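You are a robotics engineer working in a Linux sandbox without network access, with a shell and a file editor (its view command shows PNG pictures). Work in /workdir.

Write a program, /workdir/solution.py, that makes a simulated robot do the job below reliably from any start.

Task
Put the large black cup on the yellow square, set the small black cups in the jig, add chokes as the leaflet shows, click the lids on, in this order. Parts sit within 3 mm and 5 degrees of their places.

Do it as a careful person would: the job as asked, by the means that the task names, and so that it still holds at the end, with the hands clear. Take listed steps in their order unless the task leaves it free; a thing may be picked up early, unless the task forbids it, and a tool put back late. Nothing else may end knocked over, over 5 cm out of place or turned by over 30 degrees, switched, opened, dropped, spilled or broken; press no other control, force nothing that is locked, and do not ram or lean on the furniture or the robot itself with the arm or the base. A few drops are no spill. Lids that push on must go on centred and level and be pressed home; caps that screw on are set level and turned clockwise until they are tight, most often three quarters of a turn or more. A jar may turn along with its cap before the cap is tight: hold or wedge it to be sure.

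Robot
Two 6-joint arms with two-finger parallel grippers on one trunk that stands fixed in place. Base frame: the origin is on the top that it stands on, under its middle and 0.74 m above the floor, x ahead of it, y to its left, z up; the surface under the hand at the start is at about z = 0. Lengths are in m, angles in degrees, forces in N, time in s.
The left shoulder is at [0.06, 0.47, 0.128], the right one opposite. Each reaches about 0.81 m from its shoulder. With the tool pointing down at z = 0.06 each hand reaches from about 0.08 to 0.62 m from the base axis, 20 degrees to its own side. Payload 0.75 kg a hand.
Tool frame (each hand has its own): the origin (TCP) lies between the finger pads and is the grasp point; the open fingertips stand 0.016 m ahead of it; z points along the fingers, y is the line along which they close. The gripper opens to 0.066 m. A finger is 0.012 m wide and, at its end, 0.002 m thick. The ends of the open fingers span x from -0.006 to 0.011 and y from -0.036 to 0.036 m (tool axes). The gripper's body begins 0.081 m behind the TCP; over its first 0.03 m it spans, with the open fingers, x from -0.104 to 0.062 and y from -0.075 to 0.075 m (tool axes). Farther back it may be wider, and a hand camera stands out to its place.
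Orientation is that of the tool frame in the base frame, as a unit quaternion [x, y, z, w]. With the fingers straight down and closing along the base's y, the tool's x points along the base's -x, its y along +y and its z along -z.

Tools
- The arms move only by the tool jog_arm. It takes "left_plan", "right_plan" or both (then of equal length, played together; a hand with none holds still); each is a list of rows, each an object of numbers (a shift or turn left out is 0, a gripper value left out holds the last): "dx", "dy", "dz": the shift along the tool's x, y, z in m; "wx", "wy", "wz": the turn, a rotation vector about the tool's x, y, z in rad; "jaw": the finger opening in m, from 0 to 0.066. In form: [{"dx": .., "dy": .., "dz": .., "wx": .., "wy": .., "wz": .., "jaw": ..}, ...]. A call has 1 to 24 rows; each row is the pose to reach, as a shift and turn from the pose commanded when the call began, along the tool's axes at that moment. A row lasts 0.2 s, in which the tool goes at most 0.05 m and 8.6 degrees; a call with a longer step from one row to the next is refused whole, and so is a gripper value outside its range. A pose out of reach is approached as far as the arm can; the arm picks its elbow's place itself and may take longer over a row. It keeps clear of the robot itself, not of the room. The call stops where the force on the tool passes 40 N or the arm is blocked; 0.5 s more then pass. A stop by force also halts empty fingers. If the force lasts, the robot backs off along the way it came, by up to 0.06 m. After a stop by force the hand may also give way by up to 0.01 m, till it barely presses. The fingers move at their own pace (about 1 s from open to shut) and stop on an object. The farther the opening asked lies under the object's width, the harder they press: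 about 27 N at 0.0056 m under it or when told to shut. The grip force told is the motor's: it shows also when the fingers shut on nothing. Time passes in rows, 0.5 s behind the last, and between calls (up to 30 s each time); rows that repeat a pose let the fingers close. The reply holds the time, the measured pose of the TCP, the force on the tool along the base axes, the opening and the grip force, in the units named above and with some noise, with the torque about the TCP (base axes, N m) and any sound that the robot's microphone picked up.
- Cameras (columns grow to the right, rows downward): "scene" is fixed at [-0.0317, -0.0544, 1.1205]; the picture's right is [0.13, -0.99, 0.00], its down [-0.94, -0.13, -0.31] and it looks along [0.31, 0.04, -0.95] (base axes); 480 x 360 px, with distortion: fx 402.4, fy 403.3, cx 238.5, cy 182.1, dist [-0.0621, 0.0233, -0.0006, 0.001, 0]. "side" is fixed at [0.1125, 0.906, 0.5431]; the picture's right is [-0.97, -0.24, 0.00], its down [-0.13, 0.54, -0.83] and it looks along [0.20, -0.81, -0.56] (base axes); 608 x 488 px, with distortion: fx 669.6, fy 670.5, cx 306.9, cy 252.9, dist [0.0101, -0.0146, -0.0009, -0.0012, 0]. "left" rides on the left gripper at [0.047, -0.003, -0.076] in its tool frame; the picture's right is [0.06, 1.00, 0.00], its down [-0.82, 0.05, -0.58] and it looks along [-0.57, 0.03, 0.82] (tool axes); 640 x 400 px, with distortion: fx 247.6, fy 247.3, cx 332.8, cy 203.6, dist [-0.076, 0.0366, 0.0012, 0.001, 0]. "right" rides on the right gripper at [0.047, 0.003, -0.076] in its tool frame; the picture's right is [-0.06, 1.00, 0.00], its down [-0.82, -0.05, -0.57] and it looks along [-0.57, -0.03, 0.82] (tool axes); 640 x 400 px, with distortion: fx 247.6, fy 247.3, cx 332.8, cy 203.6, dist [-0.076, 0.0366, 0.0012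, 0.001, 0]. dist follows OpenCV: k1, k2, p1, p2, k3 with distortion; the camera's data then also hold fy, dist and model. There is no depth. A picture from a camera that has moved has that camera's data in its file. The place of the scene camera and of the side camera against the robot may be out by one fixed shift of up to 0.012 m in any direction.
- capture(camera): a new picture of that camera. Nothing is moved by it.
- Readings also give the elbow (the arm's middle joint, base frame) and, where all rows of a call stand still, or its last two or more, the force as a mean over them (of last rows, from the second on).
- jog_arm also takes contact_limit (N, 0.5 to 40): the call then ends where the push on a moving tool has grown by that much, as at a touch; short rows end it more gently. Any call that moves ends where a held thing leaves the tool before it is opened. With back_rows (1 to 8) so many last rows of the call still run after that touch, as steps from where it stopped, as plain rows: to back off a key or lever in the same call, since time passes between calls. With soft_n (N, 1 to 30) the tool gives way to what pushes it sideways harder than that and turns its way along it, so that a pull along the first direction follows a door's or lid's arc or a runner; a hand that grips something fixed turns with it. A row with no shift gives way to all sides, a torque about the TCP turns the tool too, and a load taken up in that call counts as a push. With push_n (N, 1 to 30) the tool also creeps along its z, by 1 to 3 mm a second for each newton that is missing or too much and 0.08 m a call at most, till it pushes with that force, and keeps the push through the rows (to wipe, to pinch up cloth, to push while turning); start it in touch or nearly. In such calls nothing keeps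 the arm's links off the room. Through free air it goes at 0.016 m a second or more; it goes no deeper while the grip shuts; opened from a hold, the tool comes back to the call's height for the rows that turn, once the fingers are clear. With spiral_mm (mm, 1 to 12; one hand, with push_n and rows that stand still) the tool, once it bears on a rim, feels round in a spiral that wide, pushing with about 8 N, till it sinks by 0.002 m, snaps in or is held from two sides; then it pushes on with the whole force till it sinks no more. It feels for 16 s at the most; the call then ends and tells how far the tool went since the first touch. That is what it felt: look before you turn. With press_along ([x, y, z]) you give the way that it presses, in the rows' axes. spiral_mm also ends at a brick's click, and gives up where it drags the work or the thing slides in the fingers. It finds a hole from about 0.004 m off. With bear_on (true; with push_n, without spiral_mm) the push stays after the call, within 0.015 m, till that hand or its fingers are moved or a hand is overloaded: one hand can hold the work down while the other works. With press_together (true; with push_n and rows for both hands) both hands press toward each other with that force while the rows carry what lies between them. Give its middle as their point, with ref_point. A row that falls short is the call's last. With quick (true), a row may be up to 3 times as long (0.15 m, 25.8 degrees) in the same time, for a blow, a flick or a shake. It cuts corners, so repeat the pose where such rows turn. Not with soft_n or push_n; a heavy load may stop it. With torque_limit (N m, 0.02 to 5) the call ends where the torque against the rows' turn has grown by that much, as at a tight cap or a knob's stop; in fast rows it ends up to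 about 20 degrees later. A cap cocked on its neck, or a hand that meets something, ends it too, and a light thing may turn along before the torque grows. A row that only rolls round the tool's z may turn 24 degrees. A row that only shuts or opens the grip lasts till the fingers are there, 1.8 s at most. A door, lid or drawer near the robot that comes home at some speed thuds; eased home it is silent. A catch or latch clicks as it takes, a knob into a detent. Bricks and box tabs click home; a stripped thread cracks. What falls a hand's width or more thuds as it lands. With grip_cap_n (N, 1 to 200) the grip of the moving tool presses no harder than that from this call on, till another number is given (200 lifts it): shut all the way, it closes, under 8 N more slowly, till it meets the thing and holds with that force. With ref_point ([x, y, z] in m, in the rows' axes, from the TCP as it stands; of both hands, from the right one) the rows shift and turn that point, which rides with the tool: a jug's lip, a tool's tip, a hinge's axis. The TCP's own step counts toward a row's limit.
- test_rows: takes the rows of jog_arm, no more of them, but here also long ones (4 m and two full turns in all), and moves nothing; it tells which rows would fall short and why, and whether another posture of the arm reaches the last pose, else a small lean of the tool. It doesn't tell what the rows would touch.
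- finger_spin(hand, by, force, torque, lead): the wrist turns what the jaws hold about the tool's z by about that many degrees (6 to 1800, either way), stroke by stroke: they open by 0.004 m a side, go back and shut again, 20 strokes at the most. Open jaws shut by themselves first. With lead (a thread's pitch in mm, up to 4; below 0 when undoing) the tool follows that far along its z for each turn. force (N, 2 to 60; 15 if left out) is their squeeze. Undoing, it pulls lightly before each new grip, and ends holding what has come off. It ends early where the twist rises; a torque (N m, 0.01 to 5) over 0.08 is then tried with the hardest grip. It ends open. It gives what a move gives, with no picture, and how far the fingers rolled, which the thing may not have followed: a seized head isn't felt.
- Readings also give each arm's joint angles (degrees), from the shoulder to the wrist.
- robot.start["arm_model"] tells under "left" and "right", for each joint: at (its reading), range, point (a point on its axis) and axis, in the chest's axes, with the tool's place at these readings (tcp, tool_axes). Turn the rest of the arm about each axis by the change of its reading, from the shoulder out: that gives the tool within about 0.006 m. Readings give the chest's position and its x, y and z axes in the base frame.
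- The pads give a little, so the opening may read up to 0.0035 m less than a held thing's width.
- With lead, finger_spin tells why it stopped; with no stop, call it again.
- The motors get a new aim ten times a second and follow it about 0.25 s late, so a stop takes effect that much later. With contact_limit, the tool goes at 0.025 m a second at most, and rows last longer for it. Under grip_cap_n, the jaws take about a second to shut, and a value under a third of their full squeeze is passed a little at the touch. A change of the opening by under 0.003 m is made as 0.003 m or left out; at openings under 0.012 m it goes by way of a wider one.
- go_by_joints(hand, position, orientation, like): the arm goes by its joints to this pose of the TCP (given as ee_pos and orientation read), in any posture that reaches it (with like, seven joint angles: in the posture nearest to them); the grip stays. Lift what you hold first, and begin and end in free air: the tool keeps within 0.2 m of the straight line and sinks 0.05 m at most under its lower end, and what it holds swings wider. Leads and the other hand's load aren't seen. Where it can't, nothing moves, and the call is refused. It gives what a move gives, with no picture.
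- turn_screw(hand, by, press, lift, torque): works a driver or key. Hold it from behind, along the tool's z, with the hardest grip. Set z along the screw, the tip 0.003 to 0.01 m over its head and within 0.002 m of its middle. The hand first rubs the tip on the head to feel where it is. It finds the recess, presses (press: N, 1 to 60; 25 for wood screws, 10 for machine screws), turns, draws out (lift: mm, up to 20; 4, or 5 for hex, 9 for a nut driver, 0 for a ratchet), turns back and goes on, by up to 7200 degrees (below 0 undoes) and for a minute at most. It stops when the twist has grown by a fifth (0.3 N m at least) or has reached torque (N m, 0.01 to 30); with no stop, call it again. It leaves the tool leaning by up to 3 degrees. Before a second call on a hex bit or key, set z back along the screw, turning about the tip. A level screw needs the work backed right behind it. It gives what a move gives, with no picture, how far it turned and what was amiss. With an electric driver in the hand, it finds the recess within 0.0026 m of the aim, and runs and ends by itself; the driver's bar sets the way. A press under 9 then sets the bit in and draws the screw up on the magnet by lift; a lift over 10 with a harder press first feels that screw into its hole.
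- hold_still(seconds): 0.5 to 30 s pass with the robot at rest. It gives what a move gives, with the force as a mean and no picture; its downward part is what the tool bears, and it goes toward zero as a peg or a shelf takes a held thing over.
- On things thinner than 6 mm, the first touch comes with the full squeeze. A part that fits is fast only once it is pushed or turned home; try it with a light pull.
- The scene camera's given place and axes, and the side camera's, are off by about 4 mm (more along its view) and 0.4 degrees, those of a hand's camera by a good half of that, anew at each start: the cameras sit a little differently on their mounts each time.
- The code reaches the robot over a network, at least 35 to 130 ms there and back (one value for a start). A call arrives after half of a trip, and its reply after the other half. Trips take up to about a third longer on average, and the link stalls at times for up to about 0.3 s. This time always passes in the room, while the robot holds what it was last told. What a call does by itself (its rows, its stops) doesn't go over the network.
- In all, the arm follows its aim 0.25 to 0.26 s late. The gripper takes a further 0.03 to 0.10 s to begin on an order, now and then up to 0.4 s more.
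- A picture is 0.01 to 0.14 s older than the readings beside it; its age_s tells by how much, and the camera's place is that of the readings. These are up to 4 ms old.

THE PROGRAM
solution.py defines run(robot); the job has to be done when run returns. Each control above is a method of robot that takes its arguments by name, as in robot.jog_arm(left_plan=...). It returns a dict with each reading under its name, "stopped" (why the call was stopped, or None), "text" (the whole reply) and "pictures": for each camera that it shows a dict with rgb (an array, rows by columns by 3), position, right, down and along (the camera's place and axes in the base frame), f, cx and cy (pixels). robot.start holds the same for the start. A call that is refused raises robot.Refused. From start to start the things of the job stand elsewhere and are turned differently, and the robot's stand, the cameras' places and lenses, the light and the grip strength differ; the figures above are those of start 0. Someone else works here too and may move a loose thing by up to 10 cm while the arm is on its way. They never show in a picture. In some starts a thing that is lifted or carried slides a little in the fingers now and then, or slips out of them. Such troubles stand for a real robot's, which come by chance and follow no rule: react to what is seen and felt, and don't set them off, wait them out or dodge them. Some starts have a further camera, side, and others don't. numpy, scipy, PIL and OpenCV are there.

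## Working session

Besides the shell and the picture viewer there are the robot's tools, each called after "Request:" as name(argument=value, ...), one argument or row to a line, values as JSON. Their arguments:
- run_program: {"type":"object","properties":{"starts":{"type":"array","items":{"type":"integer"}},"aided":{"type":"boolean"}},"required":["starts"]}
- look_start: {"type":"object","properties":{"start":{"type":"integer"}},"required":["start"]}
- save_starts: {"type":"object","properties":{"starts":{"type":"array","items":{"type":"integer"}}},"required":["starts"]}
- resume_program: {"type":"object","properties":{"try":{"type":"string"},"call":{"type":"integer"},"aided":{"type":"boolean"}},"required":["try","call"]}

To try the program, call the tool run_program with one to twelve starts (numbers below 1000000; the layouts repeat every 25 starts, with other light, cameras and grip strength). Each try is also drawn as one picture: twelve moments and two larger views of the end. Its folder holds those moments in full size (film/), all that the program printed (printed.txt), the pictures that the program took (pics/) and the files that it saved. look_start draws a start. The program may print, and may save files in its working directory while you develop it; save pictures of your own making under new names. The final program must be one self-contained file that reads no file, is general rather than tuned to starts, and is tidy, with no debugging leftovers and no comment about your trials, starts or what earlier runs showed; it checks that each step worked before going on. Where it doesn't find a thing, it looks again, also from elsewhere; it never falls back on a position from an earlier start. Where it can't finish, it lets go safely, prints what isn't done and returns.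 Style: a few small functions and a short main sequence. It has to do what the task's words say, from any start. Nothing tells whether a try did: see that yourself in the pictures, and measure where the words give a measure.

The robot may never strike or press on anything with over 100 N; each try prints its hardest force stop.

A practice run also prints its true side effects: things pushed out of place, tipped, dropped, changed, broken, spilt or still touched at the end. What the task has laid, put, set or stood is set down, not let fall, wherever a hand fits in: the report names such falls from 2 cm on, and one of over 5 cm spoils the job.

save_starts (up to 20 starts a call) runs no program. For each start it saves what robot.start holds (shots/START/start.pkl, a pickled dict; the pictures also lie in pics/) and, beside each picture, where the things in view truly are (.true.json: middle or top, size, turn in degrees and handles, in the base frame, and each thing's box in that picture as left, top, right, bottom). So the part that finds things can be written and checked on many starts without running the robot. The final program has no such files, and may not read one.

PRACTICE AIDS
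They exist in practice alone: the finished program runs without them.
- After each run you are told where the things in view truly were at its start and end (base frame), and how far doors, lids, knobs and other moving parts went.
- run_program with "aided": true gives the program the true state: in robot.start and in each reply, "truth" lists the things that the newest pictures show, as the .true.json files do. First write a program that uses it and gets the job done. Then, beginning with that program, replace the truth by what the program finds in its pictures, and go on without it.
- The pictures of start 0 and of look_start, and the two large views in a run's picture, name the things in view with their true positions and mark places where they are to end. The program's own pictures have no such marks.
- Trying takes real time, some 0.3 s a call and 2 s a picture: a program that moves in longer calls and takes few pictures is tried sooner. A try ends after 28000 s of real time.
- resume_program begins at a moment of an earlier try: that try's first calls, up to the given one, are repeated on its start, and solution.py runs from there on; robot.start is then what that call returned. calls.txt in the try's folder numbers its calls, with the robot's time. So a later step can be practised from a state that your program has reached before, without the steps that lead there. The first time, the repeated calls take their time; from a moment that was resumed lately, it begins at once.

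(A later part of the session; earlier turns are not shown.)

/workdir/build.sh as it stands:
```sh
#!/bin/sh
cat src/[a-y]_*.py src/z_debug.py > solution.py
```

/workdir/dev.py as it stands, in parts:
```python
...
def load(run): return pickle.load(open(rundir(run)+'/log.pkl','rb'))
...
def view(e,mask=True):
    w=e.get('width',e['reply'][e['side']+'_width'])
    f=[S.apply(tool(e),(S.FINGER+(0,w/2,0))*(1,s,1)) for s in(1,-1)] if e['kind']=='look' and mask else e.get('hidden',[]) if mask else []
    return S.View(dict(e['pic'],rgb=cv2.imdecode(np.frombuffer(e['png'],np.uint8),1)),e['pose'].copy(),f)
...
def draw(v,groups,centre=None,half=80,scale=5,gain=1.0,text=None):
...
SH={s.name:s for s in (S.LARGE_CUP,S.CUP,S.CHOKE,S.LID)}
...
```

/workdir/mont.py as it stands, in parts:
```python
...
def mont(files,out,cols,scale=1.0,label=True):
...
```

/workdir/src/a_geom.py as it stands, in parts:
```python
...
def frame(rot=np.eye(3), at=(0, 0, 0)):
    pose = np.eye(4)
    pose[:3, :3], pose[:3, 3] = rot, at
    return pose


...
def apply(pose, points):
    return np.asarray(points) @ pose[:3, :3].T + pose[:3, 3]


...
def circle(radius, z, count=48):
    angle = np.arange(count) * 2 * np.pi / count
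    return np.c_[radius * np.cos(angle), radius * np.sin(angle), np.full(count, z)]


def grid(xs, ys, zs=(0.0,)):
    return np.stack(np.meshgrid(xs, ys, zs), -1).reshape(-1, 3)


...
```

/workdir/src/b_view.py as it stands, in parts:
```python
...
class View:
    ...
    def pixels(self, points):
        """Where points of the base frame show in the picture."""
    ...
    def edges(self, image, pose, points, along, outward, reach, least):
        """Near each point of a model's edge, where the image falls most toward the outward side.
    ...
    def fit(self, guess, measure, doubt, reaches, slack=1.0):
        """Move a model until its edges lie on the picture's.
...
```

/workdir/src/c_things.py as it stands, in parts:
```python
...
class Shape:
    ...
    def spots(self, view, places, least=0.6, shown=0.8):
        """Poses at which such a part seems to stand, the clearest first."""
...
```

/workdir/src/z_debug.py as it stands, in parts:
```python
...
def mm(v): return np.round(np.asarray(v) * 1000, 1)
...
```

```bash
cd /workdir; cat src/e_plan.py src/f_cell.py
```

```text
# ---------------------------------------------------------------- planning

# The hand as balls (x, y, z, radius) in the tool frame; obstacles as upright cylinders (x, y, radius, top).
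FINGER_BALLS = np.array([(0.005, 0.001, 0.012, 0.005), (0.004, 0.003, -0.002, 0.009), (0.002, 0.008, -0.025, 0.016),
                         (0, 0.012, -0.055, 0.024)])
BODY_BALLS = np.array([(0, 0.055, -0.095, 0.028), (0, -0.055, -0.095, 0.028), (0, 0, -0.105, 0.045), (0.048, 0, -0.085, 0.022),
                       (-0.078, 0, -0.115, 0.037), (0, 0, -0.2, 0.05)])
ROBOT_FEET = [(0, 0, 0.05, 0.1), (0, 0, 0.025, 0.25)] + [(x, y, radius, top) for x, y, _ in SHOULDER.values()
                                                        for radius, top in ((0.105, 0.006), (0.065, 0.16))]
WALL_X, WALL_Y = 0.76, -0.7


def clearance(side, q, jaw, obstacles, cargo=np.zeros((0, 4))):
    """The least gap between the hand, with what it carries, and the obstacles."""
    finger = FINGER_BALLS + (0, jaw / 2, 0, 0)
    balls = np.vstack([finger, finger * (1, -1, 1, 1), BODY_BALLS, cargo])
    middles = apply(forward(side, q), balls[:, :3])
    beside = np.linalg.norm(middles[:, None, :2] - obstacles[:, :2], axis=2) - obstacles[:, 2]
    above = middles[:, 2:] - obstacles[:, 3]
    gaps = np.hypot(beside.clip(0), above.clip(0)) + np.maximum(beside, above).clip(None, 0)
    return (np.minimum(gaps.min(1), np.minimum(WALL_X - middles[:, 0], middles[:, 1] - WALL_Y)) - balls[:, 3]).min()


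def crowding(gap):
    return np.inf if gap < 0.004 else (max(0.02 - gap, 0) / 0.008)**2


def strain(q):
    """How awkward a posture is; infinite beyond what the joints do well."""
    waist, lean, bend, roll, pitch, spin = q / RAD
    if lean > 67 or not 24 < bend < 160 or abs(roll) > 100 or not 14 < pitch < 120 or abs(spin) > 160:
        return np.inf
    return (max(55 - bend, 0) / 22)**2 + (max(30 - pitch, 0) / 12)**2 + 0.3 * (spin / 90)**2 + 0.3 * (roll / 60)**2


def best_turn(side, place, hold, shape, obstacles):
    """The cost and the tool pose of the best way round to hold a part at a place; hold is the tool in the part's frame."""
    best = np.inf, None
    for yaw in bearing(side, place) + np.arange(-165, 180, 15) * RAD:
        tool = frame(at=place[:3, 3]) @ turn("z", yaw) @ hold
        postures = [joints(side, shift(z=rise) @ tool) for rise in (0, 0.035)]
        cost = max(map(strain, postures))
        if cost < best[0]:
            cost += crowding(min(clearance(side, q, shape.wide, obstacles) for q in postures))
            best = min(best, (cost, tool), key=lambda option: option[0])
    return best


@dataclass
class Move:
    """How one arm takes a part and sets it down: the tool poses at both ends."""
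    cost: float
    arm: Arm = None
    take: np.ndarray = None
    leave: np.ndarray = None


def plan_move(arms, shape, start, goal, obstacles):
    """The easiest move of an upright part from one place to another."""
    best = Move(np.inf)
    tilts = (0, 10, 20, 30, 40, 48, 55) if shape.aside else (0, 8, 15, 22, 29, 35)
    for arm, tilt, aside in product(arms, tilts, {shape.aside, -shape.aside}):
        lead = shape.aside and (shape.height - shape.tips) * np.tan(tilt * RAD) * 0.6
        hold = shift(lead, aside, shape.tips + 0.004 * np.sin(tilt * RAD)) @ facing(0, tilt * RAD) @ frame(at=-TIPS)
        cost, tools = (tilt / 18)**2, []
        for place in (start, goal):
            if cost < best.cost:
                more, tool = best_turn(arm.side, place, hold, shape, obstacles)
                cost, tools = cost + more, tools + [tool]
        if cost < best.cost:
            best = Move(cost, arm, *tools)
    return best


def plan_path(side, start, goal, jaw, obstacles, cargo):
    """Joint angles from start to a tool pose: up, across and down, no higher than keeps it clear."""
    ends, options = (forward(side, start), goal), []
    for rise, pull in product((0, 0.02, 0.04, 0.07, 0.1, 0.14, 0.18), (0, 0.08)):
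        top = max(end[2, 3] for end in ends) + rise
        raised = [shift(-pull * np.cos(bearing(side, end)), -pull * np.sin(bearing(side, end)), top - end[2, 3]) @ end
                  for end in ends]
        corners = [start] + [joints(side, pose, 24 * RAD) for pose in raised + [goal]]
        path = np.vstack([np.linspace(one, other, 2 + int(abs(other - one).max() / (2.5 * RAD)))
                          for one, other in zip(corners, corners[1:])])
        gaps = np.array([clearance(side, q, jaw, obstacles, cargo) for q in path])
        gap = gaps.min() + max(0.02 - min(gaps[0], gaps[-1]), 0)
        options.append((crowding(gap) + 10 * rise + 10 * pull, path))
        if gap > 0.02:
            break
    cost, path = min(options, key=lambda option: option[0])
    if np.isinf(cost):
        raise Trouble(f"no clear way for the {side} arm")
    return path


# ---------------------------------------------------------------- the work cell

# Views for an arm to calibrate on: turn toward the middle, tilt, camera height, roll.
JIG_VIEWS = ((20, 10, 0.2, 0), (-10, 25, 0.24, 0), (-20, 5, 0.27, 10), (50, 35, 0.18, 0), (60, 15, 0.18, -10),
             (110, 25, 0.2, 0), (70, 10, 0.3, 0))
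# Places for an arm to search from: turn toward the middle, distance from the shoulder.
LOOKOUTS = ((65, 0.42), (0, 0.3), (35, 0.42), (95, 0.36), (70, 0.24), (35, 0.24), (-20, 0.24))


def inward(arm):
    return -1 if arm.side == "left" else 1


def lookout(arm, angle, radius):
    x, y, _ = SHOULDER[arm.side]
    return shift(x, y) @ turn("z", inward(arm) * angle * RAD) @ shift(radius, 0, 0.25) @ facing(0, 12 * RAD)


class Cell:
    """The arms, and what is known of the things on the table."""

    def __init__(self, robot):
        self.robot = robot
        self.arms = [Arm(robot, side) for side in SHOULDER]
        self.scene_pose = camera_pose(robot.start["pictures"]["scene"])
        self.jig = self.square = self.leaflet = None
        self.loose = []                                 # parts on the table
        self.stacks = {colour: [] for colour in HUES}   # parts in each nest

    def obstacles(self, *but):
        """Cylinders round everything but the parts and nests named."""
        found = ROBOT_FEET + [(*part.pose[:2, 3], part.shape.radius, part.pose[2, 3] + part.shape.height)
                              for part in self.loose if part not in but]
        if self.leaflet is not None:
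            face = apply(self.leaflet @ shift(0.022), leaflet_face(np.linspace(-0.92, 0.92, 14), np.linspace(0, 0.9, 7)))
            found += [(x, y, 0.025, z + 0.03) for x, y, z in face]
        for colour, stack in self.stacks.items():
            if self.jig and colour not in but:
                top = max([PLATE_TOP + NEST_HEIGHT] + [part.pose[2, 3] + part.shape.height for part in stack])
                found.append((*self.jig.nest(colour)[:2, 3], CUP.radius if stack else NEST_RADIUS, top))
        return np.array(found)

    def travel(self, arm, goal, jaw=None):
        """Bring a hand to a pose by a clear way, with the other arm parked."""
        for other in self.arms:
            if other is not arm and apart(other.pose, lookout(other, 0, 0.24)) > 0.1:
                self.park(other)
        self.swing(arm, goal, jaw)

    def swing(self, arm, goal, jaw=None):
        cargo = np.zeros((0, 4))
        if arm.held:
            shape = arm.held.shape
            rims = apply(arm.grip, np.vstack([circle(shape.radius, z, 12) for z in (0, shape.face)]))
            cargo = np.c_[rims, np.zeros(len(rims))]
        arm.run(plan_path(arm.side, arm.q, goal, max(arm.width, jaw or 0), self.obstacles(), cargo), jaw=jaw)

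    def park(self, arm):
        self.swing(arm, lookout(arm, 0, 0.24))

    def scene(self):
        reply = self.robot.capture(camera="scene")
        view = View(reply["pictures"]["scene"], self.scene_pose, [box for arm in self.arms for box in arm.outlines()])
        record("scene", self.arms[0], view, hidden=[box for arm in self.arms for box in arm.outlines()], truth=reply.get("truth"))  #D
        return view

    def sweep(self):
        """Ever more views of the table: from the scene camera, then from place to place with each hand."""
        yield self.scene()
        for (angle, radius), arm in product(LOOKOUTS, self.arms):
            self.travel(arm, lookout(arm, angle, radius), 0.066)
            yield self.scene()
            yield arm.look()

    def find_fixtures(self):
        """Find the jig and the leaflet roughly."""
        for view in self.sweep():
            self.jig = self.jig or Jig.find(view)
            score, pose = spot_leaflet(view)
            note("leaflet", score, mm(pose[:3, 3]), deg(untwist(pose)[5]))  #D
            if self.leaflet is None and score > 0.55:
                self.leaflet = pose
            if self.jig and self.leaflet is not None:
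                return
        raise Trouble("the jig or the leaflet is not to be seen")

    def calibrate(self):
        """Show each hand's camera the jig from several sides, then fit the arms and the scene camera to it."""
        sightings = []
        for arm, (yaw, tilt, height, roll) in product(self.arms, JIG_VIEWS):
            tool = facing(inward(arm) * yaw * RAD, tilt * RAD) @ turn("x", -inward(arm) * roll * RAD)
            ray = tool[:3, :3] @ (-0.27, 0, 0.96)
            tool[:3, 3] = self.jig.pose[:3, 3] + ray * height / ray[2] - tool[:3, :3] @ arm.mount[:3, 3]
            q = joints(arm.side, tool)
            if strain(q) < np.inf and clearance(arm.side, q, 0.066, self.obstacles()) > 0.04:
                self.travel(arm, tool, 0.066)
                view = arm.look()
                self.jig.slide(view, 60)
                edges = self.jig.fit(view, [0.02] * 3 + [0.1] * 3, (10, 6, 4, 3, 2))[1]
                note(arm.side, yaw, len(edges[0]))  #D
                if len(edges[0]) > 100:
                    sightings.append((arm, arm.reading, view, edges))
        miss = calibrate(self.arms, self.jig, sightings)
        note("calibrated", miss, mm(self.jig.pose[:3, 3]), [(deg(a.offset), mm(a.mount[:3, 3])) for a in self.arms])  #D
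        if miss > 0.6 or any(sum(seen[0] is arm for seen in sightings) < 3 for arm in self.arms):
            raise Trouble("the arms could not be calibrated on the jig")
        self.park(self.arms[1])
        view = self.scene()
        self.jig.slide(view, 12)
        self.scene_pose = view.pose
        score, pose = spot_leaflet(view)
        if score > 0.55:
            self.leaflet = pose

    def free(self, places, gap):
        """Which places are so far from all obstacles and from the jig's plate."""
        obstacles = self.obstacles()
        beside = np.linalg.norm(places[:, None, :2] - obstacles[:, :2], axis=2) - obstacles[:, 2]
        return (beside.min(1) > gap) & (abs(apply(inv(self.jig.pose), places)[:, :2]).max(1) > PLATE_HALF + gap)

    def missing(self, shape, colour=""):
        """How many parts of this kind are not accounted for."""
        known = self.loose + sum(self.stacks.values(), [])
        return (4 if shape in (CUP, LID) else 1) - sum((part.shape, part.colour) == (shape, colour) for part in known)

    def notice(self, view):
        """Add the parts that the view shows and that are missing."""
        eye = view.pose[:3, 3]
        places = TABLE[(np.linalg.norm(TABLE - eye, axis=1) < 1.9 * eye[2]) & np.isfinite(sample(view.grey, view.pixels(TABLE)))]
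        leaflet = cv2.convexHull(view.pixels(apply(self.leaflet, leaflet_face((-1, 0, 1), (0, 0.5, 1)))).astype(np.float32))
        for shape in (LARGE_CUP, CUP, CHOKE, LID):
            for score, pose in shape.spots(view, places):
                face = apply(pose, shape.top())
                colour = view.colour_name(face) if shape is CHOKE else ""
                on_leaflet = cv2.pointPolygonTest(leaflet, view.pixels(face.mean(0)).tolist(), False) > 0
                if self.missing(shape, colour) > 0 and self.free(pose[None, :3, 3], 0.01)[0] and not on_leaflet:
                    self.loose.append(Part(shape, pose, colour))
                    note("noticed", self.loose[-1], round(score, 2), mm(pose[:2, 3]))  #D
        if self.square is None:
            score, pose = spot_square(view)
            note("square", round(score, 2), mm(pose[:2, 3]))  #D
            self.square = pose if score > 0.6 else None

    def take_stock(self):
        """Search until every part and the square are accounted for, or all lookouts are tried."""
        kinds = [(LARGE_CUP, ""), (CUP, ""), (LID, "")] + [(CHOKE, colour) for colour in HUES]
        views = self.sweep()
        while self.square is None or any(self.missing(*kind) > 0 for kind in kinds):
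            view = next(views, None)
            if view is None:
                return
            self.notice(view)
```

```bash
cd /workdir; cat src/g_steps.py src/z_debug.py; cat dev.py t11.py t10.py
```

```text
# ---------------------------------------------------------------- handling

ON_TABLE = (0.006, 0.006, 0.0015, 0.005, 0.005, 1e-5)       # doubts about a pose, by shift and turn
IN_HAND = (0.003, 0.003, 0.002, 0.02, 0.02, 1e-5)
IN_NEST = (0.002, 0.002, 0.004, 0.03, 0.03, 1e-5)
# Heights of a part's foot over the jig's plate: where it enters, where the fingers bring it, how much higher will do, where it ends.
SEATS = {CUP: (0.0113, 0.002, 0.004, 0.002), CHOKE: (0.038, 0.022, 0.008, 0.006), LID: (0.038, 0.033, 0.003, 0.032)}


def upright(pose):
    return frame(at=pose[:3, 3]) @ turn("z", np.arctan2(pose[1, 0], pose[0, 0]))


def locate(cell, part, view, within):
    """Measure where a loose part stands. If it has gone, forget it, note what the view shows instead and raise Trouble."""
    shape, steps = part.shape, np.arange(-within, within + 1e-6, 0.002)
    guesses = [pose for _, pose in shape.spots(view, part.pose[:3, 3] + grid(steps, steps), 0.3, 0.4)[:1]] or [part.pose]
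    pose, share = shape.fit(view, guesses[0], ON_TABLE)
    log_fit("locate", part, pose, share)  #D
    if share < 0.45 or (part.colour and part.colour != view.colour_name(apply(pose, shape.top()))):
        cell.loose.remove(part)
        cell.notice(view)
        raise Trouble(f"the {part} is not where it was")
    part.pose = frame(at=pose[:3, 3])


def check_grip(arm, view):
    """Measure how the held part sits in the fingers."""
    shape = arm.held.shape
    if abs(arm.width - shape.span) > (0.0025 if shape is LARGE_CUP else 0.004):
        raise Trouble(f"the {arm.held} is not in the fingers")
    pose, share = shape.fit(view, arm.pose @ arm.grip, IN_HAND)
    log_fit("grip", arm.held, pose, share, mm(untwist(inv(arm.pose @ arm.grip) @ pose)[:3]), deg(untwist(inv(arm.pose @ arm.grip) @ pose)[3:5]))  #D
    if share > 0.35:
        arm.grip = inv(arm.pose) @ pose


def pick(cell, part, move):
    """Come down on a part in stages, looking each time, and grip it."""
    arm, shape = move.arm, part.shape
    hold, over = inv(part.pose) @ move.take, shape.height - shape.tips
    cell.travel(arm, shift(z=over + 0.06) @ move.take, shape.wide)
    for rise, within in ((over + 0.014, 0.03), (0, 0.006), (0, 0.004)):
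        locate(cell, part, arm.look(), within)
        if rise or np.linalg.norm((part.pose @ hold - arm.pose)[:3, 3]) > 0.0015:
            arm.glide(shift(z=rise) @ part.pose @ hold)
    log_err("pre", arm, part.pose @ hold)  #D
    cell.loose.remove(part)
    arm.held, arm.grip = part, inv(arm.pose) @ part.pose
    arm.set_jaw(0.0)
    check_grip(arm, arm.look())
    if shape is LARGE_CUP:
        arm.load = arm.grip[:3, 3], 2.5
    arm.glide(shift(z=0.02) @ arm.pose)


def bring(cell, arm, goal, entry, refit):
    """Carry the held part to just over its goal and line it up there; gives the tool pose that seats it.

    refit(view) measures the goal anew.
    """
    cell.travel(arm, shift(z=entry + 0.03) @ goal @ inv(arm.grip))
    for rise in (0.008, 0.005, 0.005, 0.005):
        view = arm.look()
        check_grip(arm, view)
        goal = refit(view)
        part = arm.pose @ arm.grip
        note("  line up", mm((part - goal)[:3, 3]))  #D
        if apart(part, goal) < 0.001 and part[2, 3] - goal[2, 3] < entry + 0.011:
            break
        arm.glide(shift(z=entry + rise) @ goal @ inv(arm.grip))
    return goal @ inv(arm.grip)


def let_go(arm):
    """Open the fingers and rise clear of the part."""
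    part = arm.held
    part.pose = upright(arm.pose @ arm.grip)
    arm.held, arm.load = None, (np.zeros(3), 0.0)
    arm.ease()
    arm.set_jaw(min(part.shape.span + 0.014, 0.066))
    arm.glide(shift(z=part.shape.height - part.shape.tips + 0.025) @ arm.pose, 0.01)


def set_down(cell, arm, goal):
    """Stand the held part on the table."""
    part = arm.held
    left = arm.lower(bring(cell, arm, goal, 0.006, lambda view: goal))
    note("  down", mm(left))  #D
    let_go(arm)
    part.pose = frame(at=(*part.pose[:2, 3], 0))
    cell.loose.append(part)


def local_nest(cell, view, colour):
    """A nest's pose as this view shows it."""
    pose, edges = cell.jig.fit(view, (0.003, 0.003, 0.002, 0.005, 0.005, 0.008), (8, 5, 3, 2))
    note("  jig", len(edges[0]), mm((cell.jig.nest(colour, pose) - cell.jig.nest(colour))[:3, 3]))  #D
    return cell.jig.nest(colour, pose if len(edges[0]) > 25 else None)


def click(arm):
    """Press the held lid ever harder until it snaps home."""
    q, arm.heard = arm.q, ""
    for force in range(6, 34, 3):
        arm.press(q, force)
        note("  press", force, mm((arm.pose - forward(arm.side, q))[:3, 3]), arm.reply.get(arm.side + "_mean force"), arm.heard)  #D
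        if "snap" in arm.heard:
            return True
    return False


def insert(cell, arm, colour, tool):
    """Put the held part into a nest; the tool pose tells which way round."""
    part = arm.held
    entry, rest, slack, end = SEATS[part.shape]
    seat = inv(cell.jig.nest(colour)) @ upright(tool @ arm.grip)
    seat[:3, 3] = 0, 0, rest
    for _ in range(3):
        goal = bring(cell, arm, cell.jig.nest(colour) @ seat, entry - rest, lambda view: local_nest(cell, view, colour) @ seat)
        arm.heard = ""
        left = arm.lower(goal)
        note("  down", mm(left), mm((arm.pose - goal)[:2, 3]))  #D
        if left < slack and (part.shape is not LID or "snap" in arm.heard or click(arm)):
            break
        arm.glide(shift(z=entry - rest + 0.015) @ goal)
    else:
        raise Trouble(f"the {part} does not go into the {colour} nest")
    let_go(arm)
    view = arm.look()
    nest = local_nest(cell, view, colour) @ shift(z=end)
    pose, share = part.shape.fit(view, nest, IN_NEST)
    log_fit("seated", part, pose, share, mm(untwist(inv(nest) @ pose)[:3]), deg(untwist(inv(nest) @ pose)[3:5]))  #D
    part.pose = cell.jig.nest(colour) @ shift(z=end)
    cell.stacks[colour].append(part)


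def free_spots(cell, near):
    """Clear places on the table that both arms reach well, the best first."""
    places = TABLE[::3][cell.free(TABLE[::3], 0.065)]
    reach = np.max([np.linalg.norm(places[:, :2] - shoulder[:2], axis=1) for shoulder in SHOULDER.values()], 0)
    order = np.argsort(reach + 0.2 * np.linalg.norm(places - near[:3, 3], axis=1))
    return [frame(at=place) for place in places[order[:400:20]]]


def relay(cell, part, goal, obstacles):
    """The first leg of a move by way of a clear place, for a part that no one arm brings to its goal with ease."""
    for spot in free_spots(cell, part.pose):
        first = plan_move(cell.arms, part.shape, part.pose, spot, obstacles)
        if first.cost < HARD and plan_move(cell.arms, part.shape, spot, goal, obstacles).cost < HARD:
            return first
    return None


def recover(cell):
    """After trouble: open and lift empty hands, and put back what a hand still holds."""
    for arm in cell.arms:
        if arm.held and abs(arm.width - arm.held.shape.span) > 0.004:
            arm.held, arm.load = None, (np.zeros(3), 0.0)
            arm.set_jaw(0.066)
        if arm.held:
            for spot in free_spots(cell, arm.pose):
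                cost, tool = best_turn(arm.side, spot, inv(arm.grip), arm.held.shape, cell.obstacles())
                if cost < HARD:
                    set_down(cell, arm, upright(tool @ arm.grip))
                    break
        elif arm.pose[2, 3] < 0.2:
            arm.glide(shift(z=0.05) @ arm.pose)


# ---------------------------------------------------------------- the job

HARD = 9        # the cost above which a move is better made in two


def measure_large_cup(cell, arm, cup):
    """Look down on the square; where the large cup is in view too, gives how far it stands from the middle."""
    yaw = bearing(arm.side, cell.square)
    cell.travel(arm, frame(at=cell.square[:3, 3]) @ turn("z", yaw) @ shift(0.03, 0, 0.3) @ facing(0), 0.066)
    view = arm.look()
    square, edges = fit_square(view, cell.square, (0.01, 0.01, 0.002, 0.003, 0.003, 0.1), (12, 8, 5, 3, 2))
    note("  square", len(edges[0]), mm(square[:3, 3]))  #D
    if len(edges[0]) < 30:
        cell.square = None
        raise Trouble("the yellow square is not where it seemed")
    cell.square = square
    if apart(cup.pose, square) < 0.04:
        locate(cell, cup, view, 0.03)
    return apart(cup.pose, square)


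def place_large_cup(cell):
    """One go at the large cup; true once it stands in the middle of the square."""
    cup = next((part for part in cell.loose if part.shape is LARGE_CUP), None)
    if cup is None or cell.square is None:
        raise Trouble("the large cup or its square is not to be seen")
    arm = min(cell.arms, key=lambda arm: np.linalg.norm(SHOULDER[arm.side] - cell.square[:3, 3]))
    off = measure_large_cup(cell, arm, cup)
    note("large cup off", mm(off))  #D
    if off < 0.0015:
        return True
    move = plan_move([arm], LARGE_CUP, cup.pose, cell.square, cell.obstacles(cup))
    if move.arm is None:
        raise Trouble("the large cup is out of reach")
    log_move(cup, move)  #D
    goal = move.leave @ inv(move.take) @ cup.pose
    pick(cell, cup, move)
    set_down(cell, arm, goal)
    return False


def fill_nest(cell, shape, colour):
    """One go at the next part for a nest; true once it is in."""
    parts = [part for part in cell.loose if part.shape is shape and part.colour in ("", colour)]
    if not parts:
        raise Trouble(f"no {shape.name} for the {colour} nest is to be seen")
    goal = cell.jig.nest(colour) @ shift(z=SEATS[shape][1])
    move, part = min(((plan_move(cell.arms, shape, part.pose, goal, cell.obstacles(part, colour)), part) for part in parts),
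                     key=lambda option: option[0].cost)
    first = relay(cell, part, goal, cell.obstacles(part, colour)) if move.cost > HARD else None
    if first:
        log_move(part, first)  #D
        spot = first.leave @ inv(first.take) @ part.pose
        pick(cell, part, first)
        set_down(cell, first.arm, spot)
        return False
    if move.arm is None:
        raise Trouble(f"the {part} is out of reach")
    log_move(part, move, colour)  #D
    pick(cell, part, move)
    insert(cell, move.arm, colour, move.leave)
    return True


def persist(cell, step, *details):
    """Repeat a step, looking round again after trouble, until it tells that it is done."""
    trouble = Trouble("it does not come to rest in its place")
    for _ in range(8):
        try:
            cell.take_stock()
            if step(cell, *details):
                return
        except Trouble as why:
            trouble = why
            note("TROUBLE", why)  #D
            recover(cell)
    raise trouble


def hardest_first(cell, shape):
    """The nests, those farthest from the parts of this shape first."""
    places = [part.pose[:3, 3] for part in cell.loose if part.shape is shape] or [np.zeros(3)]
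    return sorted(cell.jig.nests, key=lambda colour: -apart(cell.jig.nest(colour), frame(at=np.mean(places, 0))))


def run(robot):
    cell = Cell(robot)
    try:
        for arm in cell.arms:
            arm.fix_aim()
            cell.park(arm)
        cell.find_fixtures()
        cell.calibrate()
        persist(cell, place_large_cup)
        for shape in (CUP, CHOKE, LID):
            for colour in hardest_first(cell, shape):
                persist(cell, fill_nest, shape, colour)
        for arm in cell.arms:
            cell.park(arm)
    except Trouble as why:
        print("Not done:", why)
    finally:  #D
        finish(cell)  #D


import pickle as _pk, time as _time
np.set_printoptions(precision=4, suppress=True, linewidth=170)
LOG = []
def note(*a): print(f"[{len(LOG)-1}]", *a, flush=True)
def record(kind, arm, view=None, **kw):
    e = dict(kind=kind, side=arm.side, reading=arm.reading.copy(), aim=None if arm.aim is None else arm.aim.copy(), offset=arm.offset.copy(), mount=arm.mount.copy(), way=arm.way.copy(), width=arm.width,
             grip=None if arm.held is None else arm.grip.copy(), reply={k: v for k, v in arm.reply.items() if k not in ('pictures', 'arm_model', 'truth', 'text')}, **kw)
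    if view is not None:
        e['pic'] = {k: v for k, v in view.picture.items() if k != 'rgb'}; e['pose'] = view.pose.copy(); e['png'] = cv2.imencode('.png', view.picture['rgb'])[1].tobytes()
    LOG.append(e)
    if kind == 'jog' and arm.reply.get('heard'): note('heard', arm.reply['heard'])
def mm(v): return np.round(np.asarray(v) * 1000, 1)
def deg(v): return np.round(np.degrees(v), 1)
NAMES = {'large cup': 'large black cup', 'small cup': 'small black cup', 'lid': 'cream lid'}
def log_fit(what, part, pose, share, *more):
    e = LOG[-1]; e.setdefault('fits', []).append((what, part.shape.name, part.colour, pose.copy(), share))
    name = NAMES.get(part.shape.name, f'{part.colour} choke'); c = apply(pose, (0, 0, part.shape.height / 2))
    ts = [t for t in e.get('truth') or [] if t['name'] == name]; tr = ''
    if ts:
        t = min(ts, key=lambda t: np.linalg.norm(c - t['centre'])); tr = f"| vs truth {mm(c - t['centre'])} tilt {t.get('tilt')}"
    note(' ', what, part, mm(pose[:3, 3]), f'{share:.2f}', *more, tr)
def log_err(what, arm, goal): note(' ', what, mm(untwist(inv(goal) @ arm.pose)[:3]))
def log_move(part, move, *more):
    note('MOVE', part, *more, move.arm.side, f'cost {move.cost:.1f} tilt {np.degrees(np.arccos(-move.take[2, 2])):.0f}', deg(joints(move.arm.side, move.take)).round(), deg(joints(move.arm.side, move.leave)).round())
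def finish(cell):
    _pk.dump(LOG, open('log.pkl', 'wb'))
    note('cpu', round(_time.process_time()), 'clock', cell.arms[0].reply['clock'])
"""offline helpers"""
import sys,pickle,cv2,glob,numpy as np
import solution as S
from mont import mont
np.set_printoptions(precision=4, suppress=True, linewidth=170)
def rundir(run): return sorted(glob.glob(f'runs/{run}*'))[-1] if not str(run).startswith('runs') else run
def load(run): return pickle.load(open(rundir(run)+'/log.pkl','rb'))
def tool(e): return S.forward(e['side'],e['reading']+e['offset'])
def view(e,mask=True):
    w=e.get('width',e['reply'][e['side']+'_width'])
    f=[S.apply(tool(e),(S.FINGER+(0,w/2,0))*(1,s,1)) for s in(1,-1)] if e['kind']=='look' and mask else e.get('hidden',[]) if mask else []
    return S.View(dict(e['pic'],rgb=cv2.imdecode(np.frombuffer(e['png'],np.uint8),1)),e['pose'].copy(),f)
def tagged(L,t): return [e for e in L if e.get('tag')==t]
def draw(v,groups,centre=None,half=80,scale=5,gain=1.0,text=None):
    im=np.clip(v.picture['rgb'][...,::-1].astype(float)*gain,0,255).astype(np.uint8)
    if centre is None: x0=y0=0;out=cv2.resize(im,None,fx=scale,fy=scale,interpolation=cv2.INTER_CUBIC if scale>=1 else cv2.INTER_AREA)
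    else:
        x0,y0=int(centre[0]-half),int(centre[1]-half)
        out=cv2.warpAffine(im,np.array([[scale,0,-x0*scale+(scale-1)/2],[0,scale,-y0*scale+(scale-1)/2]],float),(int(2*half*scale),)*2,flags=cv2.INTER_CUBIC)
    for px,col in groups:
        for p in np.reshape(px,(-1,2)):
            if np.isfinite(p).all() and abs(p).max()<5000: cv2.circle(out,(int(round((p[0]-x0+.5)*scale-.5)),int(round((p[1]-y0+.5)*scale-.5))),1,col,-1)
    if text: cv2.putText(out,text,(3,14),0,0.5,(0,255,255),1)
    return out
SH={s.name:s for s in (S.LARGE_CUP,S.CUP,S.CHOKE,S.LID)}
def overlay(v,e): return [(v.pixels(S.apply(f[3],S.circle(r[0],r[1],40))),(0,255,255)) for f in e.get('fits',[]) for r in SH[f[1]].rings]
if __name__=='__main__':
    L=load(sys.argv[1]);cols=int(sys.argv[2]);sc=float(sys.argv[3]);ims=[]
    idx=[i for a in sys.argv[4:] for i in (range(int(a.split('-')[0]),int(a.split('-')[1])+1) if '-' in a else [int(a)])]
    for i in idx:
        if i<len(L) and 'png' in L[i]:
            v=view(L[i]);ims.append(draw(v,overlay(v,L[i]),scale=sc,text=f"{i} {L[i]['kind']} {L[i]['side']}"))
    mont(ims,'v/a.png',cols)
from dev import *
from stats import truth
import time
S.note=lambda *a:None
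class R: pass
ims=[];allt={};fp=[]
def kind(n): return 'choke' if 'choke' in n else {'large black cup':'large cup','small black cup':'small cup','cream lid':'lid'}.get(n)
for s in range(40):
    r=R();r.start=st=pickle.load(open(f'shots/{s}/start.pkl','rb'));p=st['pictures']['scene'];T=truth(s)
    c=S.Cell(r);v=S.View(p,S.camera_pose(p),[b for a in c.arms for b in a.outlines()])
    sq=[t for t in T if t['name']=='yellow square'][0]['top']
    c.jig=S.Jig(S.shift(.296,sq[1]+.33,.006),{k:np.array([x,y,0])*.045 for k,(x,y) in {'red':(1,1),'blue':(1,-1),'yellow':(-1,1),'green':(-1,-1)}.items()})
    v0=S.View(p,S.camera_pose(p));c.jig.slide(v0,12);v.pose=v0.pose;c.leaflet=S.spot_leaflet(v0)[1]
    leaflet = cv2.convexHull(v.pixels(S.apply(c.leaflet, S.leaflet_face((-1, 0, 1), (0, 0.5, 1)))).astype(np.float32))
    for sh in SH.values():
        D=sh.spots(v,S.TABLE,0.3);used=set()
        for t in T:
            if kind(t['name'])!=sh.name: continue
            vis=np.isfinite(S.sample(v.grey,v.pixels(S.circle(sh.radius,sh.face)+[*t['centre'][:2],0]))).mean()
            m=[(i,d) for i,d in enumerate(D) if np.linalg.norm(d[1][:2,3]-t['centre'][:2])<0.03]
            used|={i for i,_ in m}
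            if vis>.95:
                sc,e=(m[0][1][0],np.linalg.norm(m[0][1][1][:2,3]-t['centre'][:2])) if m else (0,0)
                allt.setdefault(t['name'],[]).append((sc,e))
                if m and sh is S.CHOKE and v.colour_name(S.apply(m[0][1][1],sh.top())) not in t['name']: print('colour wrong',s,t['name'])
                if sc<.7: ims.append(draw(v,[],v.pixels(t['centre']),25,3,text=f"{s} miss {sc:.2f}"))
        for i,(sc,pose) in enumerate(D):
            px=v.pixels(S.apply(pose,(0,0,sh.face)))
            if i not in used and sc>.5 and c.free(pose[None,:3,3],.01)[0] and cv2.pointPolygonTest(leaflet,px.tolist(),False)<0:
                ims.append(draw(v,[(px,(0,0,255))],px,25,3,text=f"{s} {sh.name} {sc:.2f}"))
for k,a in allt.items(): a=np.array(a);print(k,len(a),np.percentile(a[:,0],[0,5,25,50]),S.mm(np.percentile(a[:,1],[50,95,100])))
mont(ims[:96],'v/a.png',12)
from dev import *
from stats import truth
import time
for s in range(40):
    st=pickle.load(open(f'shots/{s}/start.pkl','rb'));p=st['pictures']['scene'];T=truth(s)
    t0=time.time();v=S.View(p,S.camera_pose(p));S.note=lambda *a:print('   ',*a,end='')
    print(s,end='');j=S.Jig.find(v)
    sc,pose=S.spot_leaflet(v);lf=[t for t in T if t['name']=='leaflet'][0];y=np.radians(lf['yaw']+90);e=np.array(lf['centre'][:2])-0.0965*np.array([np.cos(y),np.sin(y)])
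    print(' leaf %.2f'%sc,S.mm(pose[:2,3]-e),S.deg(S.untwist(pose)[5]-y),end='')
    sc,pose=S.spot_square(v);sq=[t for t in T if t['name']=='yellow square'][0]['top'];print(' sq %.2f'%sc,S.mm(pose[:2,3]-sq[:2]),S.deg(S.untwist(pose)[5]),'%.1fs'%(time.time()-t0))
```

View /workdir/start0/pics/000_scene.png

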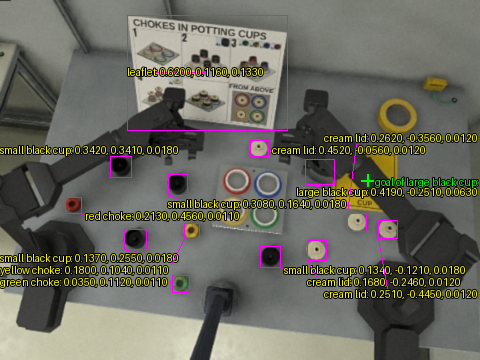

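View /workdir/start0/pics/000_side.png

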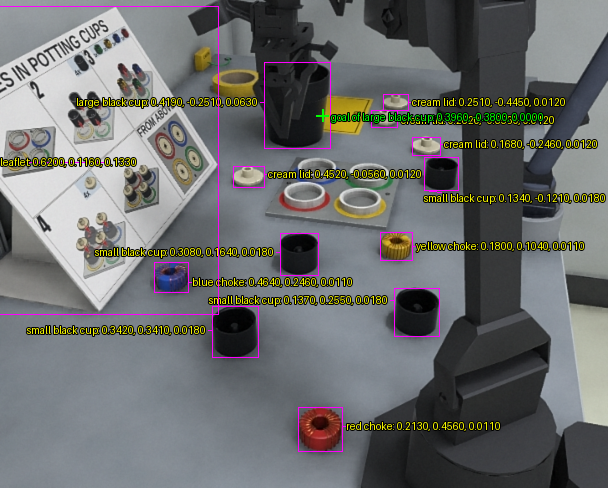

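```bash
cd /workdir; cat runs/009_start2/printed.txt | head -80; ls runs; cat stats.py ed.py mont.py
```

```text
[2] jig 0.7682027816772461 [295.   5.   6.] ['green', 'blue', 'yellow', 'red']
[2] leaflet 0.9904522171928587 [505. 280.   0.] -4.0
[5] left 20 248
[7] left -10 276
[9] left -20 302
[12] left 50 289
[14] left 60 247
[16] left 110 268
[18] left 70 304
[22] right 20 231
[24] right -10 288
[26] right -20 301
[29] right 50 244
[31] right 60 214
[33] right 110 196
[35] right 70 267
[35] calibrated 0.1739411886302065 [296.1  -0.6   6.1] [(array([ 1.4, -0.4, -0.3, -3.4,  1.5,  1.5]), array([ 48. ,  -3.5, -76.3])), (array([ 0.2,  0.3,  0. , -1.1,  0.1,  0.4]), array([ 47.4,   0.9, -74.6]))]
[39] noticed large cup 1.0 [ 530. -120.]
[39] noticed small cup 1.0 [445. 150.]
[39] noticed small cup 1.0 [195. 250.]
[39] noticed small cup 1.0 [345. 260.]
[39] noticed small cup 1.0 [ 85. 195.]
[39] noticed yellow choke 1.0 [265. 325.]
[39] noticed red choke 0.74 [445. 445.]
[39] noticed green choke 0.72 [115.  80.]
[39] noticed blue choke 0.57 [350. 330.]
[39] noticed lid 1.0 [ 135. -210.]
[39] noticed lid 1.0 [ 160. -120.]
[39] noticed lid 1.0 [ 320. -170.]
[39] noticed lid 0.95 [ 255. -425.]
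[39] square 0.97 [ 395. -330.]
[41]   square 60 [ 399.1 -327.3    0.1]
[41] large cup off 245.1
[41] MOVE large cup right cost 0.7 tilt 10 [ 37.  45.  50.   9.  80. -61.] [ 32.   9. 103.   1.  58.  -6.]
[44]   locate large cup [530.7 -95.4  -0.7] 0.23 | vs truth [-5.3  9.6 -1.2] tilt 0
[44] noticed large cup 1.0 [530. -95.]
[44] TROUBLE the large cup is not where it was
[47]   square 60 [ 399.3 -327.2    0.1]
[47] large cup off 266.4
[47] MOVE large cup right cost 1.2 tilt 10 [ 39.  49.  43.   9.  83. -60.] [ 32.   9. 103.   1.  58.  -6.]
[50]   locate large cup [520.6 -73.9  -0.1] 0.20 | vs truth [-15.4  31.2  -0.6] tilt 0
[50] noticed large cup 0.74 [530. -70.]
[50] TROUBLE the large cup is not where it was
[53]   square 66 [ 399.8 -326.6   -1.3]
[53] large cup off 287.7
[53] MOVE large cup right cost 1.8 tilt 20 [ 40.  48.  46.  15.  72. -48.] [ 32.   4. 111.   3.  46.  -8.]
[55]   locate large cup [533.5 -61.7   0.5] 0.16 | vs truth [-2.5 43.3 -0. ] tilt 0
[55] TROUBLE the large cup is not where it was
[56] noticed large cup 0.82 [ 530. -115.]
[58]   square 79 [ 400.  -326.5   -2.5]
[58] large cup off 248.3
[58] MOVE large cup right cost 0.8 tilt 10 [ 38.  46.  48.   9.  81. -60.] [ 32.   9. 103.   1.  58.  -6.]
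[61]   locate large cup [532.7 -91.5  -0.7] 0.14 | vs truth [-3.3 13.5 -1.2] tilt 0
[61] noticed large cup 1.0 [535. -90.]
[61] TROUBLE the large cup is not where it was
[64]   square 79 [ 400.  -326.5   -2.6]
[64] large cup off 272.3
[64] MOVE large cup right cost 1.6 tilt 20 [ 38.  46.  50.  15.  70. -48.] [ 32.   4. 111.   3.  46.  -8.]
[66]   locate large cup [534.1 -96.8  -0.4] 0.13 | vs truth [-1.9  8.2 -0.9] tilt 0
[66] TROUBLE the large cup is not where it was
[67] noticed large cup 0.77 [ 520. -100.]
[69]   square 80 [ 400.1 -326.5   -2.7]
[69] large cup off 256.3
[69] MOVE large cup right cost 0.8 tilt 10 [38. 46. 48. -9. 81. 60.] [ 14.   9. 103.  -1.  58.   6.]
[71]   locate large cup [ 541.2 -113.    -0.5] 0.32 | vs truth [ 5.2 -8.  -1. ] tilt 0
[71] noticed large cup 1.0 [ 545. -115.]
[71] TROUBLE the large cup is not where it was
[73]   square 79 [ 399.9 -326.4   -2.8]
[73] large cup off 256.4
[73] MOVE large cup right cost 1.2 tilt 10 [ 37.  49.  43.   9.  83. -60.] [ 32.   9. 103.   1.  58.  -6.]
[76]   locate large cup [529.4 -95.2  -0.8] 0.19 | vs truth [-6.6  9.8 -1.3] tilt 0
[76] noticed large cup 1.0 [535. -95.]
[76] TROUBLE the large cup is not where it was
[80]   square 79 [ 400.1 -326.3   -2.9]
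[80] large cup off 267.8
[80] MOVE large cup right cost 1.4 tilt 10 [ 39.  50.  41.   9.  84. -60.] [ 32.   9. 103.   1.  58.  -6.]
[83]   locate large cup [522.7 -81.8   1.2] 0.14 | vs truth [-13.2  23.3   0.7] tilt 0
[83] noticed large cup 0.83 [525. -75.]
[83] TROUBLE the large cup is not where it was
Not done: the large cup is not where it was
003_start0
004_start1
004_start13
004_start5
005_start10
006_start5
007_start5
008_start3
009_start2
009_start3
import json,glob,pickle,numpy as np,cv2
def truth(s):
    T={}
    for f in glob.glob(f'shots/{s}/pics/*.true.json'):
        for t in json.load(open(f))['things']:
            c=t.get('centre',t.get('top'))
            T[(t['name'],tuple(c))]=t
    return list(T.values())
if __name__=='__main__':
  for s in range(40):
    st=pickle.load(open(f'shots/{s}/start.pkl','rb'))
    T=truth(s)
    d={}
    for t in T: d.setdefault(t['name'],[]).append(t)
    print(s,'L',st['left_ee_pos'],'R',st['right_ee_pos'],list(st['pictures']),[p['rgb'].shape[:2] for p in st['pictures'].values()], st['pictures']['scene']['position'])
    if s<27:
      print('    big',d['large black cup'][0]['centre'],d['large black cup'][0]['size'],'sq',d['yellow square'][0]['top'],d['yellow square'][0]['yaw'],'leaf',d['leaflet'][0]['centre'],d['leaflet'][0]['yaw'], {k:len(v) for k,v in d.items() if len(v)!=1})
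  allp={}
  for s in range(40):
    for t in truth(s): allp.setdefault(t['name'],[]).append(t.get('centre',t.get('top'))+t['size'])
  for k,v in allp.items(): print(k,np.min(v,0),np.max(v,0))
def sub(p,a,b):
    p='src/'+p if not p.startswith(('src','t','dev')) else p
    s=open(p).read();assert s.count(a)==1,(p,s.count(a),a);open(p,'w').write(s.replace(a,b))
import sys,cv2,numpy as np
def mont(files,out,cols,scale=1.0,label=True):
    ims=[]
    for f in files:
        im=cv2.imread(f) if isinstance(f,str) else f
        if scale!=1: im=cv2.resize(im,None,fx=scale,fy=scale,interpolation=cv2.INTER_CUBIC if scale>1 else cv2.INTER_AREA)
        if label and isinstance(f,str): cv2.putText(im,f[-28:],(3,12),0,0.4,(0,255,255),1)
        ims.append(im)
    h=max(i.shape[0] for i in ims);w=max(i.shape[1] for i in ims)
    rows=(len(ims)+cols-1)//cols
    M=np.zeros((rows*h,cols*w,3),np.uint8)
    for k,i in enumerate(ims): M[k//cols*h:k//cols*h+i.shape[0],k%cols*w:k%cols*w+i.shape[1]]=i
    cv2.imwrite(out,M)
if __name__=='__main__':
    mont(sys.argv[4:],sys.argv[1],int(sys.argv[2]),float(sys.argv[3]))
```

```bash
cd /workdir; ./build.sh; python dev.py runs/009_start2 2 1 39 41 44 50 55 71
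```

```text
(no output)
```

View /workdir/v/a.png

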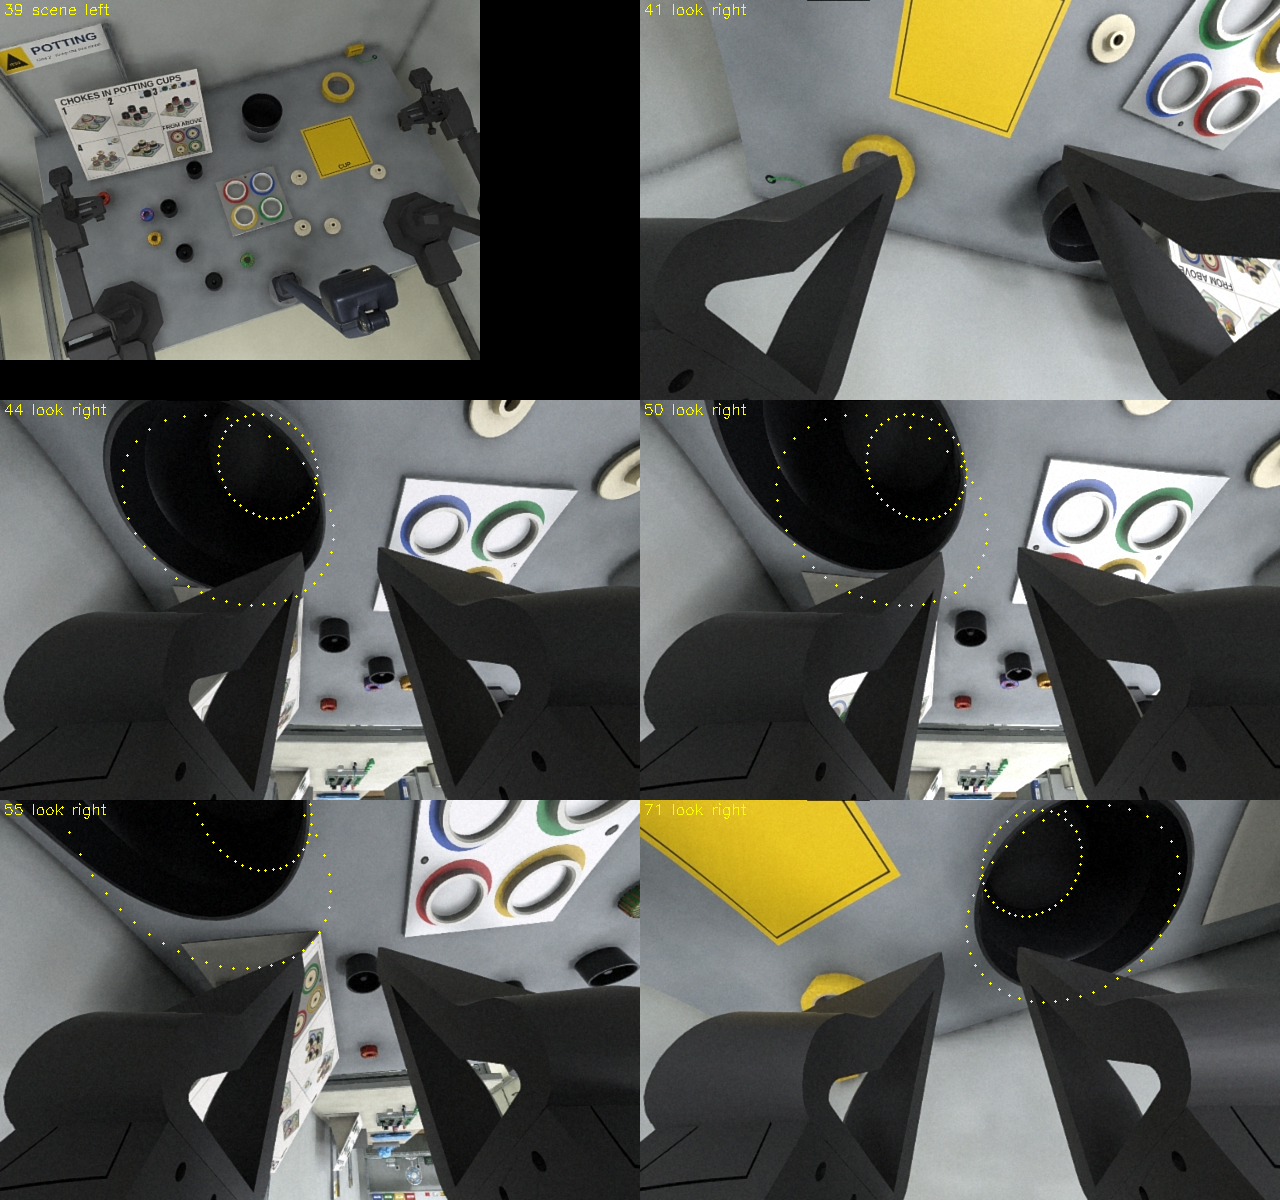

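```bash
cd /workdir; cat > t12.py <<'EOF'
from dev import *
L=load('runs/009_start2');ims=[]
for i,e in enumerate(L):
    for f in e.get('fits',[]):
        sh=SH[f[1]];v=view(e)
        t=[t for t in e['truth'] if t['name']=='large black cup'][0]
        c=np.r_[t['centre'][:2],0]+[.01,-.008,0]
        steps=np.arange(-.03,.0301,.002)
        D=sh.spots(v,c+S.grid(steps,steps),.3,.4)
        g=D[0][1] if D else S.frame(at=c)
        pose,share=sh.fit(v,g,S.ON_TABLE)
        print(i,D and round(D[0][0],2),S.mm(g[:2,3]-t['centre'][:2]),S.mm(pose[:3,3]-np.r_[t['centre'][:2],0]),round(share,2))
        ims.append(draw(v,[(v.pixels(S.apply(pose,S.circle(r[0],r[1],40))),(0,255,255)) for r in sh.rings]+[(sh.edges[1],(0,0,255))],scale=1,gain=1.5))
mont(ims[:6],'v/a.png',2)
EOF
python t12.py
```

```text
44 1.0 [-1.9 -4.5] [ 0.3  0.1 -3.3] 0.6
50 1.0 [-2.4  0.1] [-0.1 -0.6 -2.8] 0.81
55 0.34 [12. 18.] [ 7.5 13.9 -0.5] 0.26
61 1.0 [-1.5 -2.4] [ 0.2  0.4 -3.1] 0.77
66 [] [10. -8.] [ 0.7 -5.4 -0.7] 0.53
71 1.0 [-2.1 -3.1] [-0.7 -0.6 -3.8] 0.65
76 1.0 [-0.2 -3.5] [ 0.1 -0.3 -3.2] 0.67
83 1.0 [-2.2  0.2] [-1.4  2.4 -3.9] 0.46
```

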